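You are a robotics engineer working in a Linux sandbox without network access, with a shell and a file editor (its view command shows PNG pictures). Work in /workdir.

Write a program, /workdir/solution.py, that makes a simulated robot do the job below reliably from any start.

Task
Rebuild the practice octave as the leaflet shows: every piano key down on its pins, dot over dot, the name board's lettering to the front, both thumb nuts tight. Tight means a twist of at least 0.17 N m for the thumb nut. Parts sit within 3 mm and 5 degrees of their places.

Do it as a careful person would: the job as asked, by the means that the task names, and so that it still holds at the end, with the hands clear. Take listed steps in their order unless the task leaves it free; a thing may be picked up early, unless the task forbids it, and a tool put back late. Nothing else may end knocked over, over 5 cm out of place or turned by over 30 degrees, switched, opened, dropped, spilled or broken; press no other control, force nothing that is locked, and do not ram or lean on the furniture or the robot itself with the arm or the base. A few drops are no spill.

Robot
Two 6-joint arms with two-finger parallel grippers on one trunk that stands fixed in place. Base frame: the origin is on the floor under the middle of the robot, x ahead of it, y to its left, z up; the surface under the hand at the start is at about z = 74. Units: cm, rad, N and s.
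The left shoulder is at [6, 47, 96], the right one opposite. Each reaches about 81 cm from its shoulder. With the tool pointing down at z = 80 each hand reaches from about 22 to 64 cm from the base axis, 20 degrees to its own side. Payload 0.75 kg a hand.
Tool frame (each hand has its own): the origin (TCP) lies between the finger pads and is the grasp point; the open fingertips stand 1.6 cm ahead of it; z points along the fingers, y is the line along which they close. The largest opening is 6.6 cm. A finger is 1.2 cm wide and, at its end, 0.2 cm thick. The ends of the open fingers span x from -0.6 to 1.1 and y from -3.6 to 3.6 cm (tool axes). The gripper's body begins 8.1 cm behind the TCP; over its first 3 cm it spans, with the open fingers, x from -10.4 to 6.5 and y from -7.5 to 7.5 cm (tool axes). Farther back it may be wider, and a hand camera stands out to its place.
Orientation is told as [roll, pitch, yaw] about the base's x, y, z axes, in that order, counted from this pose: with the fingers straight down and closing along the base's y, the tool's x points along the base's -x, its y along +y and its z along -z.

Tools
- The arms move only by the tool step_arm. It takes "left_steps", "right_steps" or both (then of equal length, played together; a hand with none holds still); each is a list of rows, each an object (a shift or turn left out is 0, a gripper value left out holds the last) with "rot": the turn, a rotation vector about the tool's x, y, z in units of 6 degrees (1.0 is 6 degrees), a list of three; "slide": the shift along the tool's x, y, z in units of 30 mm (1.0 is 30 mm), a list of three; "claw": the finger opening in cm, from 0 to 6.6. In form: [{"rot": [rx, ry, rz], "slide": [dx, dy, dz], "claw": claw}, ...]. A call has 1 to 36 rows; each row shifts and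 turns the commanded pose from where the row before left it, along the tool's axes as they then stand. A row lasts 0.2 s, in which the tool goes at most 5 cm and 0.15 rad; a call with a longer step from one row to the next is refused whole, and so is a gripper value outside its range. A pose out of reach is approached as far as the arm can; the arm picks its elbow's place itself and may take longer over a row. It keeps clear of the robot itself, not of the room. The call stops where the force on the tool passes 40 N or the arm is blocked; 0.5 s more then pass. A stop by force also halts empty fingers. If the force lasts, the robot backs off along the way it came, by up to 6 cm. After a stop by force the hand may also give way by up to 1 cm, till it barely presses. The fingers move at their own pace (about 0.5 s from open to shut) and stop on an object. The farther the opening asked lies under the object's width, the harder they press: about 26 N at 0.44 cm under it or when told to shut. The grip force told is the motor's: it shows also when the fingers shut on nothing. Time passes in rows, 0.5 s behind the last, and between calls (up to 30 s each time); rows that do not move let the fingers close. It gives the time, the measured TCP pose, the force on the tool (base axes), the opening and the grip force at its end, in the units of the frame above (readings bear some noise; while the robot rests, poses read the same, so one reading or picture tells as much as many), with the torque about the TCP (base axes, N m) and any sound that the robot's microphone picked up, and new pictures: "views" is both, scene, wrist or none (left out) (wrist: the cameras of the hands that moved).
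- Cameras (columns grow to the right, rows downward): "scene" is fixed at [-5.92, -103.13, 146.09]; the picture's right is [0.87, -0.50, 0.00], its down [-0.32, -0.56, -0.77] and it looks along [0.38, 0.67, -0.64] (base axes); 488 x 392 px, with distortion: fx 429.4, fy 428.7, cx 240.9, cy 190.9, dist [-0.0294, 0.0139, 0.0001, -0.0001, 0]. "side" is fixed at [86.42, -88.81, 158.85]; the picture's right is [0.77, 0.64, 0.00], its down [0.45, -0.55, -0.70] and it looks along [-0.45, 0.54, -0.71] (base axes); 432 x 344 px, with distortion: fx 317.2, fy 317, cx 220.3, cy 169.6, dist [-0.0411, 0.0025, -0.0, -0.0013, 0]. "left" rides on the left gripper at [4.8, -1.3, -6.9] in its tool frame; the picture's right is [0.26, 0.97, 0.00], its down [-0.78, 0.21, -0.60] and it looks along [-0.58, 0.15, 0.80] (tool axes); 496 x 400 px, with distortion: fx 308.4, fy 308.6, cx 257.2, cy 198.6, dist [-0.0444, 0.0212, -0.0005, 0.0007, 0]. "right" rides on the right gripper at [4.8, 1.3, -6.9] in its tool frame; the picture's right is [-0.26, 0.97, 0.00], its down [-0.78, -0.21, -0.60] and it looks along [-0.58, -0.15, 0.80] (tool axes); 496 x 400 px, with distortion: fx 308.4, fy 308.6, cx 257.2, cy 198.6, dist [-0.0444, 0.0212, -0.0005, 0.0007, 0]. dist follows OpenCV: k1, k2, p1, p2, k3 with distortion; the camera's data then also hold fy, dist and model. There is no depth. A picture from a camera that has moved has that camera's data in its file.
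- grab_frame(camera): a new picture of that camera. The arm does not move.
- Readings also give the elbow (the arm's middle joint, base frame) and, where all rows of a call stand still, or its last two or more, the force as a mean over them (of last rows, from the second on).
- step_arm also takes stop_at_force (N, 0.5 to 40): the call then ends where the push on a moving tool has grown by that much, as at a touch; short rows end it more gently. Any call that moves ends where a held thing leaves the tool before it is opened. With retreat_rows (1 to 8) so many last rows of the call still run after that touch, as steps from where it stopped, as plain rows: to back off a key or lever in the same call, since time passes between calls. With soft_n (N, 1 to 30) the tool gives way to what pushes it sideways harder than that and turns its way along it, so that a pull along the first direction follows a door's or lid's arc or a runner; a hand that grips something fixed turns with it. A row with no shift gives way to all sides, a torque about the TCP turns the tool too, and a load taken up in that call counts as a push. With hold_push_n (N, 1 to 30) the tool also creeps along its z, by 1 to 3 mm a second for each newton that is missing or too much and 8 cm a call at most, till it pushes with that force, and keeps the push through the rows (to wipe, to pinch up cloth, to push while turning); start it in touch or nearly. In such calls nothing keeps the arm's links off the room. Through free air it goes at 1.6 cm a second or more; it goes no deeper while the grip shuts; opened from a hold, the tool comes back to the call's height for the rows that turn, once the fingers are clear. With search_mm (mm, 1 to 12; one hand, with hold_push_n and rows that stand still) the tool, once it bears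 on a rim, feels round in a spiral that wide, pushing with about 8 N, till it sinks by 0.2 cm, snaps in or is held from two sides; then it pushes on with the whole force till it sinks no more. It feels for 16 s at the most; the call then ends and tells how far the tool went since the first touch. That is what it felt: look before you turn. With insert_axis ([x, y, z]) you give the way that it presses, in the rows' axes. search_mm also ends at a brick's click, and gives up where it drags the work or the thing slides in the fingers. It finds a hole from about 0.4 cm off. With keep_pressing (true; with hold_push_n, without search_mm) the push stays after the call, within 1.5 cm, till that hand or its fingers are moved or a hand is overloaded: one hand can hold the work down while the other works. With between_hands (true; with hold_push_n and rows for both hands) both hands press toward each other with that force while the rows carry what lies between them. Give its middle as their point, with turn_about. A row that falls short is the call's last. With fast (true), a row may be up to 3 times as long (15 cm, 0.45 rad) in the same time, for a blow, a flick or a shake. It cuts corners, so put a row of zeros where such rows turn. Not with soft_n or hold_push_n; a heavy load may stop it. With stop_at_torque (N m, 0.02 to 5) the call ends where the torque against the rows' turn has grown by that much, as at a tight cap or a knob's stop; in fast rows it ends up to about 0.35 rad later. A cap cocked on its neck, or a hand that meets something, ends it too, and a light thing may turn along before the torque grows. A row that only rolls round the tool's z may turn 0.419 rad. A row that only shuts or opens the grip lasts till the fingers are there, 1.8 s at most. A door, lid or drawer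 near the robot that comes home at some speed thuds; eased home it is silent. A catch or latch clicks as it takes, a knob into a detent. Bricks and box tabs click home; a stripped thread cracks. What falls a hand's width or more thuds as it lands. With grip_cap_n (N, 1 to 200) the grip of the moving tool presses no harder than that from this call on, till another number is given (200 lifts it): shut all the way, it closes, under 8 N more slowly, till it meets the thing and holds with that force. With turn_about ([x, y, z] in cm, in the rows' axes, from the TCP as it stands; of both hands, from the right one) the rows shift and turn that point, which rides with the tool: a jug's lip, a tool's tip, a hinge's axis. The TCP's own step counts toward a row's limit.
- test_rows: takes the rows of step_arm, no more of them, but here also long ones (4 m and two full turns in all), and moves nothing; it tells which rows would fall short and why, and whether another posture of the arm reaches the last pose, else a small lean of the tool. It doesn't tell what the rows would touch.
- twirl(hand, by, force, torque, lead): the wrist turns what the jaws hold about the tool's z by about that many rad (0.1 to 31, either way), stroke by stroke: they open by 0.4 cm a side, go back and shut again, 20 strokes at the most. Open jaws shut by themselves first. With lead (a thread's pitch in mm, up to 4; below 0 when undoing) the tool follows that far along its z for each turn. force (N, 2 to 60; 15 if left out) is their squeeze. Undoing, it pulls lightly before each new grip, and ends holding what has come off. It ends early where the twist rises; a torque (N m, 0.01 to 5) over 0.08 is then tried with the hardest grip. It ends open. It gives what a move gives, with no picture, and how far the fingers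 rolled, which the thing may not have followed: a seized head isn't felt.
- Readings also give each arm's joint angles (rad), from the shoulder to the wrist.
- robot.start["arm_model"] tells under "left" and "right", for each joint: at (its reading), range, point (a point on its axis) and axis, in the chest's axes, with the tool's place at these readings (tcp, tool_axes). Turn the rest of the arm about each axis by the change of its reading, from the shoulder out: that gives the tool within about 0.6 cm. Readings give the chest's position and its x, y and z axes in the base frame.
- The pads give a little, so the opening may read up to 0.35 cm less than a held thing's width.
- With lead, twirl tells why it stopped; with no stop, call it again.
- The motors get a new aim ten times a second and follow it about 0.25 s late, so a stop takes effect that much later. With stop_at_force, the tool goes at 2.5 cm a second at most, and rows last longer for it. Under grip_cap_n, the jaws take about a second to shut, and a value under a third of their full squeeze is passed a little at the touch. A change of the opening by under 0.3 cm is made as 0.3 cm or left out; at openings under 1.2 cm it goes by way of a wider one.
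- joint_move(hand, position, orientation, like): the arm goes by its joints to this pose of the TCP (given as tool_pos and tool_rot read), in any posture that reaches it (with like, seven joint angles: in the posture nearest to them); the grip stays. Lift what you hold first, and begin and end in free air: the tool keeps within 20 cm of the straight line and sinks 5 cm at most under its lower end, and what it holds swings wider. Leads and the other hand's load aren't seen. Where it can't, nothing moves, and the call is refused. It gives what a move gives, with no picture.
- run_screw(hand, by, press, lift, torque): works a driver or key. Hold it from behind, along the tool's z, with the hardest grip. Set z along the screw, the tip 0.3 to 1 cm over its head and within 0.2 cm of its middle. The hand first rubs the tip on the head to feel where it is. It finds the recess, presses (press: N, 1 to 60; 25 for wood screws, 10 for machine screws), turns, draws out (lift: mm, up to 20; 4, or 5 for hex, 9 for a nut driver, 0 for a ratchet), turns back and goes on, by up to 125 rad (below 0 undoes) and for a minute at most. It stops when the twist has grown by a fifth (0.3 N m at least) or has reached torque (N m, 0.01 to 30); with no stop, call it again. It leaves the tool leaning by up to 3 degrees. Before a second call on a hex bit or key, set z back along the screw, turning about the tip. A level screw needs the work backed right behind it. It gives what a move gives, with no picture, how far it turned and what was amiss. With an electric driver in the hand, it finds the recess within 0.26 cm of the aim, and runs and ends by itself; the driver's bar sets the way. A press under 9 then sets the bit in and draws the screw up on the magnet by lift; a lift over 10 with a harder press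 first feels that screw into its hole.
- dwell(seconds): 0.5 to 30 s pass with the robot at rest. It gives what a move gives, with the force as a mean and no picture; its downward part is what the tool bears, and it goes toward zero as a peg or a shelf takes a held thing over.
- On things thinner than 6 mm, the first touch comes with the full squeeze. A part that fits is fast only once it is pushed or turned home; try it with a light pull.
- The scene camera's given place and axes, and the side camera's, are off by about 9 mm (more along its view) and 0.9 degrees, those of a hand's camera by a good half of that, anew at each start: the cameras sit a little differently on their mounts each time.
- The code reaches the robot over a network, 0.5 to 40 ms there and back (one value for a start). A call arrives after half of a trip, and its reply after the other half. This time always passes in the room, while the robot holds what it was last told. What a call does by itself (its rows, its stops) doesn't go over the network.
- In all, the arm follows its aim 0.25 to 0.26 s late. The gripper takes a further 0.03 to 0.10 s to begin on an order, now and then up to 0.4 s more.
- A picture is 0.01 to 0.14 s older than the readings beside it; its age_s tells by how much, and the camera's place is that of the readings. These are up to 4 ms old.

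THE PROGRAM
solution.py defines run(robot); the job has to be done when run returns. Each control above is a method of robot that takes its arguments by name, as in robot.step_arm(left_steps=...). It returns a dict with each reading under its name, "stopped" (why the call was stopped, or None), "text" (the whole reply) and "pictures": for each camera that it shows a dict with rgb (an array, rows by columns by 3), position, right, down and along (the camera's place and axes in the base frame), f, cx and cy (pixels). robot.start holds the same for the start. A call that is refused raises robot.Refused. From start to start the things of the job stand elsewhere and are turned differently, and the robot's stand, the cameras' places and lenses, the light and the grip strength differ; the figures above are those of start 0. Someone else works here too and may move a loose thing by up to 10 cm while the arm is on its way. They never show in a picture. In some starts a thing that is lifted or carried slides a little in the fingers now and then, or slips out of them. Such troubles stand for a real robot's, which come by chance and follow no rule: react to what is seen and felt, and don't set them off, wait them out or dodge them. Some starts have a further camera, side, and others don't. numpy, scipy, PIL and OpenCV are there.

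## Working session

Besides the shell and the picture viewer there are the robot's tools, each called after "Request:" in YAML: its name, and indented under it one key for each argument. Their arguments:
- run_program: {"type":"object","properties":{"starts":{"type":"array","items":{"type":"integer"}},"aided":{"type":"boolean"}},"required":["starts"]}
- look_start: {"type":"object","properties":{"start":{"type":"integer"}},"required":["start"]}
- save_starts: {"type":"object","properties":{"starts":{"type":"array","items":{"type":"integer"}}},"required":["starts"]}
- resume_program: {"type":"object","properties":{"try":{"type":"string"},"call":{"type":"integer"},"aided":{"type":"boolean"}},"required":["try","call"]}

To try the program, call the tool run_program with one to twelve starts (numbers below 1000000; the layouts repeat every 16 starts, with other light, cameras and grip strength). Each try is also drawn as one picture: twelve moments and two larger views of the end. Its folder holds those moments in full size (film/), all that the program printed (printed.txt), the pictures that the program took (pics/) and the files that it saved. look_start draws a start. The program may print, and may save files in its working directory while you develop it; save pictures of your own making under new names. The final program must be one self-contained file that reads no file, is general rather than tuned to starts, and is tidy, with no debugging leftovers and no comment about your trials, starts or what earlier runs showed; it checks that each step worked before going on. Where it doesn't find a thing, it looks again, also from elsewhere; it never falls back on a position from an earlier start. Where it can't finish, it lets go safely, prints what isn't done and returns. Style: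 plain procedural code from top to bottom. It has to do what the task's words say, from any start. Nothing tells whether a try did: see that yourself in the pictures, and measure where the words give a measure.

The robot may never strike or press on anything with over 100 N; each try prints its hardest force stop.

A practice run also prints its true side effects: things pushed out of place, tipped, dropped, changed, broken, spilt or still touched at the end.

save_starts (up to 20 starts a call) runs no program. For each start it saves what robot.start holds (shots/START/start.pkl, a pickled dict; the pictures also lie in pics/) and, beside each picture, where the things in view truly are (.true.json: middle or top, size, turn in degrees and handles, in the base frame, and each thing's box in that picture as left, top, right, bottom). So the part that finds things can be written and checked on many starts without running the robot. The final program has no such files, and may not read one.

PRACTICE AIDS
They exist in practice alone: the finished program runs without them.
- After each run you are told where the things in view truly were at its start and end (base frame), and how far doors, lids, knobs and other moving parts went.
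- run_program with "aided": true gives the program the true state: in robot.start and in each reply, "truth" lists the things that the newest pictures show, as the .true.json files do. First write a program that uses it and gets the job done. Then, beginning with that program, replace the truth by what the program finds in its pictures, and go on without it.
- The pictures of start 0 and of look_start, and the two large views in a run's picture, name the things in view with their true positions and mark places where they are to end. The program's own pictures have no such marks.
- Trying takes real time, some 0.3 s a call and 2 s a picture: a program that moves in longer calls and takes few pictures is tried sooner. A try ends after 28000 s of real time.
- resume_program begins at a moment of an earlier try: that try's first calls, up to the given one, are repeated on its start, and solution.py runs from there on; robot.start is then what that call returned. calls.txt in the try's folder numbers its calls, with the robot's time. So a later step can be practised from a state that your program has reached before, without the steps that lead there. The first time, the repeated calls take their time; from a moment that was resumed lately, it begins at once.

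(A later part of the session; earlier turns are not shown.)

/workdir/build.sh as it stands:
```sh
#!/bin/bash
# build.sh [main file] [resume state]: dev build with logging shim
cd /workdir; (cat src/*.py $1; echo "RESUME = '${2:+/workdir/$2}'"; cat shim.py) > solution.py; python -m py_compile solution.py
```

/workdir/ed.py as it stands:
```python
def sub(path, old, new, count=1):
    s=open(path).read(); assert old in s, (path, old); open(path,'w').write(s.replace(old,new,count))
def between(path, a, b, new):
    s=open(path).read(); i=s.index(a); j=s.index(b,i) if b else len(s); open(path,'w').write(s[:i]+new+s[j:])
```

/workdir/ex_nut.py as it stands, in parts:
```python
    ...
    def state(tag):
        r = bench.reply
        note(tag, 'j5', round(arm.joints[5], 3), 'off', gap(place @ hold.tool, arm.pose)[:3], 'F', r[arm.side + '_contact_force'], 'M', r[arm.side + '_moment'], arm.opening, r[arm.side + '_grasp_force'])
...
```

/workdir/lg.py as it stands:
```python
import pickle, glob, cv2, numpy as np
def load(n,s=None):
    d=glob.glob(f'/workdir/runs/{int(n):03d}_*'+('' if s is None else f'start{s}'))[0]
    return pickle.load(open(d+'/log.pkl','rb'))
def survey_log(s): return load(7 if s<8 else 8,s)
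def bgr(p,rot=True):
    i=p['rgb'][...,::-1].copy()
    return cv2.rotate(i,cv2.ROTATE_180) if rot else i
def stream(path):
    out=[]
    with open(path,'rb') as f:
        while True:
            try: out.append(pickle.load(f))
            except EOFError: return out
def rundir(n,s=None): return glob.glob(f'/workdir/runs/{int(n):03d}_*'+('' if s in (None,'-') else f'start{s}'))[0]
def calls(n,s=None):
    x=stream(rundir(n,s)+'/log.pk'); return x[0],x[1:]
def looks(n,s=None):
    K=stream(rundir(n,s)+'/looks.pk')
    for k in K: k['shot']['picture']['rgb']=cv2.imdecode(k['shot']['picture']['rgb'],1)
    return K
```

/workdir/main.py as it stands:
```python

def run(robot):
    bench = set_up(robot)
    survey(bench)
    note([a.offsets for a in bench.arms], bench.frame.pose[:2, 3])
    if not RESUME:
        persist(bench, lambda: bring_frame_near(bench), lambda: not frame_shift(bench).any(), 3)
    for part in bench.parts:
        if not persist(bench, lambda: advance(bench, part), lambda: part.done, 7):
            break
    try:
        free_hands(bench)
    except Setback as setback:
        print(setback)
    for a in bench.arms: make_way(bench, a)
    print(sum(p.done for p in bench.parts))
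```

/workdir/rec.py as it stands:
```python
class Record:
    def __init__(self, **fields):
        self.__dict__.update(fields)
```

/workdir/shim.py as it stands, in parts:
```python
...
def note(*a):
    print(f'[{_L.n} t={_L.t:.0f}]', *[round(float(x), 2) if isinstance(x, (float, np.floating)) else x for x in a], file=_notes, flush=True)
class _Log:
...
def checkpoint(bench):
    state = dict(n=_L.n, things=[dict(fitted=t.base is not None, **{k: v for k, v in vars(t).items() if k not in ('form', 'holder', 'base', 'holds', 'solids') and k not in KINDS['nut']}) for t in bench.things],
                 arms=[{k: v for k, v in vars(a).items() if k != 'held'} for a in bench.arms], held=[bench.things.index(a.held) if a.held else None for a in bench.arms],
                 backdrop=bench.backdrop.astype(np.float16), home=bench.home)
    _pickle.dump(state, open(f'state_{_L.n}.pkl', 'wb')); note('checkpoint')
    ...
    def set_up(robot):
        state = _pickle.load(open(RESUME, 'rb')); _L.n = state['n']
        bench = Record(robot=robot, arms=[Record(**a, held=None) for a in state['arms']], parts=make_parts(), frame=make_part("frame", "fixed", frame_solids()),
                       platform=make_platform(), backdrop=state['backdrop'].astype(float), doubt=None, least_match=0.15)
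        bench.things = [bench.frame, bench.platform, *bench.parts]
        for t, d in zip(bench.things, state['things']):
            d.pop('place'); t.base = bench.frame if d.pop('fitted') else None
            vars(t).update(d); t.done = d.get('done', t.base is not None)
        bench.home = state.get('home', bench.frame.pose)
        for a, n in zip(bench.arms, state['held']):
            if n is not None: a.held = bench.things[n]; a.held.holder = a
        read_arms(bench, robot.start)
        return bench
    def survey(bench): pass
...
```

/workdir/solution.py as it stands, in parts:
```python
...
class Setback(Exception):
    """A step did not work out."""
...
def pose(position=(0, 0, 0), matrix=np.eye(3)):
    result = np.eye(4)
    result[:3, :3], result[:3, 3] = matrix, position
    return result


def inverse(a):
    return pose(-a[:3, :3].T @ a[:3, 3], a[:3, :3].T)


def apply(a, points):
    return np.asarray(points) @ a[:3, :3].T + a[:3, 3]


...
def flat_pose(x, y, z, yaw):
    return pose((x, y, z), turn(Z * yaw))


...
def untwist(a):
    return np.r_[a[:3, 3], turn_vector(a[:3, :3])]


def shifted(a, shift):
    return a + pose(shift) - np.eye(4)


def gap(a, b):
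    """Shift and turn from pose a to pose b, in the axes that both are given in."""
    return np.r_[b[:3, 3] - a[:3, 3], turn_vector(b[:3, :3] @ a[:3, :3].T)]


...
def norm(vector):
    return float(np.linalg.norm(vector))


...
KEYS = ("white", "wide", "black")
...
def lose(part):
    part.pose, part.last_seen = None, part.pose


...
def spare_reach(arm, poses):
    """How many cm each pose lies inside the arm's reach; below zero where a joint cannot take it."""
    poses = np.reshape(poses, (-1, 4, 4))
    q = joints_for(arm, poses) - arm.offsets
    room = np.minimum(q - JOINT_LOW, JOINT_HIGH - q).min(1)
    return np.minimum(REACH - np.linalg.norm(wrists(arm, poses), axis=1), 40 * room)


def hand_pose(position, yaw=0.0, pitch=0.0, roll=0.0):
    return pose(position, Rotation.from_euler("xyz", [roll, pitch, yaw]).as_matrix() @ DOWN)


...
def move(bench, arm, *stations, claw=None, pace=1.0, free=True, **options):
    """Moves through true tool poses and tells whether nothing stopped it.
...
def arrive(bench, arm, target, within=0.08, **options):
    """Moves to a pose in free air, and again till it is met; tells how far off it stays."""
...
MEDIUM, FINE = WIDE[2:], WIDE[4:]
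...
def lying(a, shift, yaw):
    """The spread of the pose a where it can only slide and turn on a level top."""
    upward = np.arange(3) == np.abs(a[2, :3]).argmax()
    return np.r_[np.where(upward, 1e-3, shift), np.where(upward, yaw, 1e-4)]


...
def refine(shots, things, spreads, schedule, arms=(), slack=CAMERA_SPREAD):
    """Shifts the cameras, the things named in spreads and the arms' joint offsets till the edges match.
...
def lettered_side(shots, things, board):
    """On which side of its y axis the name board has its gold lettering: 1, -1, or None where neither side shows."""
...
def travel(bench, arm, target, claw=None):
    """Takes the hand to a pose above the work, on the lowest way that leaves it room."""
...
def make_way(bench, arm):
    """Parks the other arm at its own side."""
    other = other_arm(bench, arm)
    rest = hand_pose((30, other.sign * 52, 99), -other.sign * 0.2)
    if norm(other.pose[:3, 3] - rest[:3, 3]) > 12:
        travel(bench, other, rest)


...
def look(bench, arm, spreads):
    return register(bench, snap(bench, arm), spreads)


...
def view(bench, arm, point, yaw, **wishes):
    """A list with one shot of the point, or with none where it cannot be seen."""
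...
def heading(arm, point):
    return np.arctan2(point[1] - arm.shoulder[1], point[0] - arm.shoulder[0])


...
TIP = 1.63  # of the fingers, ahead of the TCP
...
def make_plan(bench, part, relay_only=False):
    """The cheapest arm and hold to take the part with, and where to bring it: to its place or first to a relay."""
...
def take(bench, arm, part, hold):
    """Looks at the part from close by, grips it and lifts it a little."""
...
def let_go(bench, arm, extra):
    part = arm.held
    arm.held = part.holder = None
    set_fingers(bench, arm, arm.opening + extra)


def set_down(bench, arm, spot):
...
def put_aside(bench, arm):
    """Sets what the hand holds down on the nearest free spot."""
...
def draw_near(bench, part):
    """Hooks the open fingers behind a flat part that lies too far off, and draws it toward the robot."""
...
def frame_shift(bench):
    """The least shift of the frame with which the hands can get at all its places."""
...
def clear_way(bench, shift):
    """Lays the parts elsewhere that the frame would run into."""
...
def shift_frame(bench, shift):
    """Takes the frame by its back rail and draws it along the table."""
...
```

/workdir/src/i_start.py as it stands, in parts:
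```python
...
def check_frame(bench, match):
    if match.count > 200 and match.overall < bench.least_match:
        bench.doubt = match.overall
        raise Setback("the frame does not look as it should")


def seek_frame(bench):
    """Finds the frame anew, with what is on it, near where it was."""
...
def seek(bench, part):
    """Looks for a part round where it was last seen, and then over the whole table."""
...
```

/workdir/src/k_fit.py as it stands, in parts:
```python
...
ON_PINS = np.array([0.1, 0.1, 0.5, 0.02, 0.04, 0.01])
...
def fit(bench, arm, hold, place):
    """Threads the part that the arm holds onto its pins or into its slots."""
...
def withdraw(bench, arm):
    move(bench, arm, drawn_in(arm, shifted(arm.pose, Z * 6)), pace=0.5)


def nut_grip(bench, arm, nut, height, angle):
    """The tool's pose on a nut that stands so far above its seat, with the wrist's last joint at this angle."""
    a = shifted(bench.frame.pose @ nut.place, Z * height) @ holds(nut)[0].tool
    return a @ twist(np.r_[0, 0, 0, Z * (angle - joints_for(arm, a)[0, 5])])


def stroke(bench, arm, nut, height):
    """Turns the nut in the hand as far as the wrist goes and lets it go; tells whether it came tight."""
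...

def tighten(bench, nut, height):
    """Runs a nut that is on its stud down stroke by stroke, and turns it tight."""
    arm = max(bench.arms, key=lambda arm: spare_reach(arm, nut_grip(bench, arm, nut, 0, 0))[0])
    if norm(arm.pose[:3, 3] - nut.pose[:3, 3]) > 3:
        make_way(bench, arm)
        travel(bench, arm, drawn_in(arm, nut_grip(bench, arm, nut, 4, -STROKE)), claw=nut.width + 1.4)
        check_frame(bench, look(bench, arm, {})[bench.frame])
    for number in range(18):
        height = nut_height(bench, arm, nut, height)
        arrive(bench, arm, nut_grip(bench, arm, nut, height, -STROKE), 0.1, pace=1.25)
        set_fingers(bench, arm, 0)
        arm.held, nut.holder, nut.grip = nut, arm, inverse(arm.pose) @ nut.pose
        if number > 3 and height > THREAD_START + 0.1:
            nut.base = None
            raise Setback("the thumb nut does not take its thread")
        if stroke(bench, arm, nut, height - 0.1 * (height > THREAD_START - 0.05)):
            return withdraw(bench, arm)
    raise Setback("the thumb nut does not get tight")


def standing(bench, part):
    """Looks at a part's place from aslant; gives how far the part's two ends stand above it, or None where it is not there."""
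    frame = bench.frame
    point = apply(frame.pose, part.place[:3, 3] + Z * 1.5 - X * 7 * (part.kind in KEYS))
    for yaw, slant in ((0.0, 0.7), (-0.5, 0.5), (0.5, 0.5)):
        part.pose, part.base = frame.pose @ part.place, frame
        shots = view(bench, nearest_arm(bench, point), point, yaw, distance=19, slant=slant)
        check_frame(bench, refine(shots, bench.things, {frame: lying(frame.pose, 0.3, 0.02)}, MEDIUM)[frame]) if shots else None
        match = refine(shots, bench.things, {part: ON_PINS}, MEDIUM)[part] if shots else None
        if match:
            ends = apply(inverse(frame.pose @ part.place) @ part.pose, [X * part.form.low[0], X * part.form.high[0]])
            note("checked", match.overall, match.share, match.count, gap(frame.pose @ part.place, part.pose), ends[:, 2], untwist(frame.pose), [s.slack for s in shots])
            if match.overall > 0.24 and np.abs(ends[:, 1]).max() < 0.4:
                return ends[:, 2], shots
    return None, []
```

```bash
cd /workdir; sed -n '/^def seated/,$p' tmp/src_017/k_fit.py; cat lk.py; cat calls.py; cat tr.py
```

```text
def seated(bench, arm, part):
    """Looks at the part from aslant and tells whether it sits in its place."""
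    frame, middle = bench.frame, part.place[:3, 3]
    part.pose, part.base = frame.pose @ part.place, frame
    point = apply(frame.pose, middle + Z * 1.5 - X * 7 * (part.kind in KEYS))
    shots = view(bench, arm, point, 0.0, distance=19, slant=0.7)
    refine(shots, bench.things, {frame: lying(frame.pose, 0.2, 0.01)}, MEDIUM)
    match = refine(shots, bench.things, {part: ON_PINS}, MEDIUM)[part]
    heights = apply(inverse(frame.pose @ part.place) @ part.pose, [X * part.form.low[0], X * part.form.high[0]])[:, 2]
    note("checked", match.overall, match.share, match.count, gap(frame.pose @ part.place, part.pose), heights, untwist(frame.pose), [s.slack for s in shots])
    part.pose = frame.pose @ part.place
    return True


def back_off(bench):
    """Lifts the hands off the work."""
    for arm in bench.arms:
        if arm.pose[2, 3] < 88:
            move(bench, arm, drawn_in(arm, shifted(arm.pose, Z * 5)), pace=0.5)


def install(bench, part):
    """Brings one part to its place, whatever happens to it on the way."""
    for attempt in range(10):
        checkpoint(bench)
        try:
            if attempt:
                back_off(bench)
            if part.holder:
                put_aside(bench, part.holder)
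            if part.pose is None:
                seek(bench, part)
            plan = make_plan(bench, part)
            if plan is None:
                draw_near(bench, part)
                continue
            note("==", part.name, plan.arm.side, plan.cost, plan.hold.pitch, plan.hold.roll, plan.relay is not None)
            take(bench, plan.arm, part, plan.hold)
            if plan.relay is not None:
                set_down(bench, plan.arm, plan.relay)
                continue
            fit(bench, plan.arm, part, plan.place)
            if seated(bench, plan.arm, part):
                return
        except Setback as setback:
            note("SETBACK", setback)
            print(setback)
            if "sight" in str(setback) or "get at" in str(setback): raise
    raise Setback(f"the {part.name} could not be fitted")
# lk.py RUN START "indices" scale cols [plain] : overlays of the logged looks -> tmp/a.png
from dev import *
from lg import looks
def rebuild(lk,before=False):
    shot=Record(**lk['shot']); shot.arm=Record(**lk['shot']['arm']); shot.fingers=finger_mask(shot.opening)
    if not hasattr(shot,'other'): shot.other=(6.6,pose((0,0,500)))
    things=[make_part('frame','fixed',frame_solids()),make_platform(),*make_parts()]
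    for t,d,b in zip(things,lk['things'],lk['before']):
        t.pose,t.grip,t.base=d['pose'],d['grip'],things[0] if d['fitted'] else None
        if before: t.pose,t.grip=b
        t.holder=shot.arm if d['held']==shot.arm.side else (Record() if d['held'] else None)
    return shot,things
if __name__=='__main__':
    K=looks(sys.argv[1],sys.argv[2]); ims=[]
    ns=[k['n'] for k in K]
    for n in eval(sys.argv[3]):
        k=K[ns.index(n)] if n in ns else K[int(np.argmin(np.abs(np.array(ns)-n)))]
        shot,things=rebuild(k); sc=float(sys.argv[4])
        im=cv2.resize(bgr(shot.picture),None,fx=2,fy=2,interpolation=cv2.INTER_CUBIC) if len(sys.argv)>6 else shot_overlay(shot,things,2)
        cv2.putText(im,str(k['n']),(5,35),0,1.2,(0,255,255),2); ims.append(im)
    mont(ims,'/workdir/tmp/a.png',sc/2,int(sys.argv[5]))
import sys; from lg import *
np.set_printoptions(precision=3,suppress=True,linewidth=200)
s,L=calls(sys.argv[1],sys.argv[2])
for e in L:
    n=e['n']
    if not int(sys.argv[3])<=n<=int(sys.argv[4]): continue
    r=e['r']; side=[k for k in ('left','right') if k+'_steps' in e['args'] or e['args'].get('hand')==k][0]
    rows=e['args'].get(side+'_steps',[]); sl=sum((np.array(x.get('slide',[0,0,0]))*3 for x in rows),np.zeros(3))
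    extra=[l for l in r['text'].split('\n') if not l.startswith(('left_','right_','chest','time_s','left joints','right joints'))]
    print(n,e['name'][:5],side[0],len(rows),sl.round(2),r[side+'_tool_pos'],r[side+'_tool_rot'],'F',r[side+'_contact_force'],'M',r[side+'_moment'],r[side+'_grip_width'],*( [r[side+'_joint angles']] if len(sys.argv)>5 else []),*extra)
# tr.py RUN START from to name : true places of one named thing where they jump
import sys
from lg import *
s,L=calls(sys.argv[1],sys.argv[2]); last=None
for e in L:
    found=[o for o in e['r'].get('truth') or [] if sys.argv[5] in o['name']]
    if found and int(sys.argv[3])<=e['n']<=int(sys.argv[4]):
        now=np.array([[*o['centre'],o['yaw'],o['tilt']] for o in found])
        new=now if last is None else [p for p in now if np.abs((last-p)*[1,1,1,.3,.3]).max(1).min()>0.5]
        for p in new: print(e['n'],p)
        last=now
```

```bash
cd /workdir; cat > tmp/e1.py <<'EOF'
from ed import *
p='src/k_fit.py'
sub(p,'def tighten(bench, nut, height):','def tighten(bench, nut):')
sub(p,'''    arm = max(bench.arms, key=lambda arm: spare_reach(arm, nut_grip(bench, arm, nut, 0, 0))[0])
''','''    arm, height = max(bench.arms, key=lambda arm: spare_reach(arm, nut_grip(bench, arm, nut, 0, 0))[0]), 0.5
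''')
between(p,'def standing(bench, part):',None,'''def standing(bench, part):
    """Looks at a part's place from aslant; gives how far the part's two ends stand above it, or None where it is not there."""
    frame = bench.frame
    point = apply(frame.pose, part.place[:3, 3] + Z * 1.5 - X * 7 * (part.kind in KEYS))
    arm = min(bench.arms, key=lambda arm: norm(point - arm.shoulder) + 0.4 * norm(point - arm.pose[:3, 3]))
    for yaw, slant in ((0.0, 0.7), (-0.5, 0.5), (0.5, 0.3)):
        part.pose, part.base = frame.pose @ part.place, frame
        shots = view(bench, arm, point, yaw, distance=19, slant=slant)
        if not shots:
            continue
        check_frame(bench, refine(shots, bench.things, {frame: lying(frame.pose, 0.3, 0.02)}, MEDIUM)[frame])
        match = refine(shots, bench.things, {part: ON_PINS}, MEDIUM)[part]
        ends = apply(inverse(frame.pose @ part.place) @ part.pose, [X * part.form.low[0], X * part.form.high[0]])
        note("checked", match.overall, match.share, match.count, gap(frame.pose @ part.place, part.pose), ends[:, 2], untwist(frame.pose), shots[0].slack)
        if match.overall > 0.24 and np.abs(ends[:, 1]).max() < 0.4:
            if part.kind == "name" and lettered_side(shots, bench.things, part) == -1:
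                part.pose, part.base = part.pose @ flat_pose(0, 0, 0, np.pi), None
                raise Setback("the name board's lettering faces the back")
            return ends[:, 2]
    return None


def press_home(bench, part, ends):
    """Rubs a part that hangs on its pins down with the shut fingers, toward the end that stands higher."""
    along, corners = 0.45 * part.form.high[0] * np.sign(ends[1] - ends[0]), part.form.corners
    top = corners[(corners[..., 0].min(1) < along) & (corners[..., 0].max(1) > along)][..., 2].max()
    point = apply(part.pose, (along, part.tail, top))
    for pitch, arm in itertools.product((0, -0.2, -0.4, -0.6), bench.arms):
        touch = hand_pose(point, heading(arm, point), pitch) @ pose((-0.3, 0, -TIP))
        if spare_reach(arm, [touch, shifted(touch, Z * 3)]).min() > 0.5:
            break
    make_way(bench, arm)
    travel(bench, arm, shifted(touch, Z * 3), claw=6.6)
    check_frame(bench, look(bench, arm, {})[bench.frame])
    arrive(bench, arm, shifted(touch, Z * 1.5), 0.15, claw=0.0)
    rub = [shifted(touch, 0.3 * way - Z * 0.7) for way in (0 * X, Y, -Y, X, -X, 0 * X)]
    move(bench, arm, *rub, pace=0.1, free=False)
    note("pressed", gap(touch, arm.pose), bench.reply[arm.side + "_contact_force"])
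    withdraw(bench, arm)


def secure(bench, part):
    """Makes sure that a part that was put on the frame is all the way down, and a nut tight."""
    if part.kind == "nut":
        tighten(bench, part)
    for tries_left in (2, 1, 0):
        ends = standing(bench, part)
        if ends is None:
            lose(part)
            raise Setback(f"the {part.name} is not in its place")
        if ends.max() < 0.28:
            part.pose, part.done = bench.frame.pose @ part.place, True
            return
        if tries_left and part.kind != "nut":
            press_home(bench, part, ends)
    part.base = part.base if part.kind == "nut" else None
    raise Setback(f"the {part.name} is not all the way down")


def bring(bench, part):
    """Takes a loose part one stage on: within reach, to a relay or into its place."""
    plan = make_plan(bench, part)
    if plan is None:
        return draw_near(bench, part)
    note("==", part.name, plan.arm.side, plan.cost, plan.hold.pitch, plan.hold.roll, plan.relay is not None)
    take(bench, plan.arm, part, plan.hold)
    if plan.relay is not None:
        return set_down(bench, plan.arm, plan.relay)
    fit(bench, plan.arm, plan.hold, plan.place)
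    part.base = bench.frame
    if part.kind == "nut":
        stroke(bench, plan.arm, part, part.drop - 0.1)
    else:
        let_go(bench, plan.arm, 0.4)
        withdraw(bench, plan.arm)


# ---------------------------------------------------------------- the job

def advance(bench, part):
    """Does what is next to be done with a part; tells whether it is finished."""
    if part.pose is None:
        seek(bench, part)
    if part.base is None:
        bring(bench, part)
    if part.base:
        secure(bench, part)
    return part.done


def bring_frame_near(bench):
    """Shifts the frame a little if some of its places lie badly for the hands; tells whether it stands well."""
    shift = frame_shift(bench)
    if shift.any():
        clear_way(bench, shift)
        shift_frame(bench, shift)
    return not shift.any()


def free_hands(bench):
    """Lifts the hands off the work, finds the frame again if it is in doubt and lays down what is held."""
    for arm in bench.arms:
        if arm.held and arm.held.base:
            let_go(bench, arm, 1.4)
        if arm.pose[2, 3] < 88:
            withdraw(bench, arm)
    if bench.doubt is not None:
        seek_frame(bench)
    for arm in bench.arms:
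        if arm.held:
            put_aside(bench, arm)
    bench.upset = False


def persist(bench, tries, step, *arguments):
    """Repeats a step till it tells that it is finished, and frees the hands after each setback."""
    for _ in range(tries):
        checkpoint(bench)
        try:
            if bench.upset:
                free_hands(bench)
            if step(bench, *arguments):
                return True
        except Setback as setback:
            note("SETBACK", setback)
            print(f"Setback: {setback}.")
            bench.upset = True
    return False
''')
sub('src/i_start.py','doubt=None, least_match=0.15)','doubt=None, least_match=0.15, upset=False)')
sub('shim.py','doubt=None, least_match=0.15)',"doubt=None, least_match=0.15, upset=state.get('upset', False))")
sub('shim.py','home=bench.home)','home=bench.home, upset=bench.upset)')
open('main.py','w').write('''

def run(robot):
    bench = set_up(robot)
    survey(bench)
    note([a.offsets for a in bench.arms], bench.frame.pose[:2, 3])
    if not any(part.base for part in bench.parts):
        persist(bench, 3, bring_frame_near)
    for part in bench.parts:
        if not part.done and not persist(bench, 7, advance, part):
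            break
    try:
        free_hands(bench)
        for a in bench.arms: make_way(bench, a)
    except Setback as setback:
        print(setback)
    print(sum(p.done for p in bench.parts))
''')
EOF
PYTHONPATH=. python tmp/e1.py && ./build.sh main.py && python -m pyflakes solution.py 2>/dev/null | head; cat tp.sh; cat t_plan.py | head -40
```

```text
OMP_NUM_THREADS=1 python t_plan.py "range(8)" > tmp/p1.txt & OMP_NUM_THREADS=1 python t_plan.py "range(8,16)" > tmp/p2.txt; wait; cat tmp/p1.txt tmp/p2.txt
from dev import *
class Stop(Exception): pass
import dev
def mw(*a): raise Stop
dev.make_way=mw
N=[]
dev.note=lambda *a: N.append(a)
for st in eval(sys.argv[1]):
    s,bench,shots=pickle.load(open(f'tmp/loc{st}.pkl','rb')); t=time.time()
    bench.backdrop=find_backdrop(shots)
    for a in bench.arms: a.trim=np.eye(4)
    out=[]
    new=make_parts()
    for p,q in zip(bench.parts,new): q.pose=p.pose
    f=bench.frame.pose; bench.frame=make_part('frame','fixed',frame_solids()); bench.frame.pose=f; bench.platform=make_platform()
    bench.parts=new; bench.things=[bench.frame,bench.platform,*new]
    for kind in ("black", "cheek", "nut"):
        alike = [part for part in bench.parts if part.kind == kind]
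        for part, a in zip(alike, sorted((part.pose for part in alike), key=lambda a: -a[1, 3])): part.pose = a
    bench.home=f; bench.doubt=None; sh=frame_shift(bench); out.append(f'{time.time()-t:.0f}s way{len(in_the_way(bench,sh))}')
    try: sh.any() and shift_frame(bench,sh)
    except Stop: bench.frame.pose=shifted(f,sh); out.append(str(N[-1][1:]))
    for p in bench.parts:
        if p.pose is None: out.append(p.kind+':-'); continue
        if p.kind=='name' and p.pose[1,0]<0: p.pose=p.pose@flat_pose(0,0,0,np.pi)
        pl=make_plan(bench,p)
        if pl is None:
            try: draw_near(bench,p)
            except (Stop,Setback) as e: out.append(repr(e)+str(N[-1][2:]))
        if pl is None or pl.hold.roll: out.append(f'roll{pl and pl.hold.roll}')
        if p.kind not in KEYS or pl is None: out.append(f'{p.kind[:2]}:'+(f'NONE{untwist(p.pose)[[0,1,5]].round(1)}' if pl is None else f"{pl.arm.side[0]}{'' if pl.relay is None else '^' if pl.relay[2,3]>80 else '*'}{pl.cost:.1f}"))
        p.pose=bench.frame.pose@p.place; p.base=bench.frame
    print(st,round(time.time()-t),' '.join(out))
```

```bash
cd /workdir; cat > chk.py <<'EOF'
# chk.py FILE: undefined global names, unused top-level names
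import sys, ast, builtins, dis, types
src=open(sys.argv[1]).read(); code=compile(src,'s','exec'); top={i.argval for i in dis.get_instructions(code) if i.opname=='STORE_NAME'}
used=set()
def walk(c):
    for i in dis.get_instructions(c):
        if i.opname in('LOAD_GLOBAL','LOAD_NAME'):
            used.add(i.argval)
            if i.argval not in top and not hasattr(builtins,i.argval) and i.argval!='__name__': print('undefined',i.argval,'in',c.co_name)
    for k in c.co_consts:
        if isinstance(k,types.CodeType): walk(k)
walk(code); print('unused',sorted(top-used-{'run','__doc__'}))
EOF
python chk.py solution.py; du -sh runs; df -h /workdir | tail -1
```

```text
undefined _L in note
undefined _L in note
undefined _L in snap
undefined _L in play
undefined _L in checkpoint
undefined _L in checkpoint
undefined _L in set_up
undefined _L in run
undefined _L in run
unused ['_os', '_refine', 'linear_sum_assignment']
2.0G	runs
/dev/vda        252G  4.1G   78G   5% /
```

```bash
cd /workdir; sed -i '/linear_sum_assignment/d' src/a_geo.py; ./build.sh main.py; rm -rf tmp/src_018; cp -r src tmp/src_018
```

```text
(no output)
```

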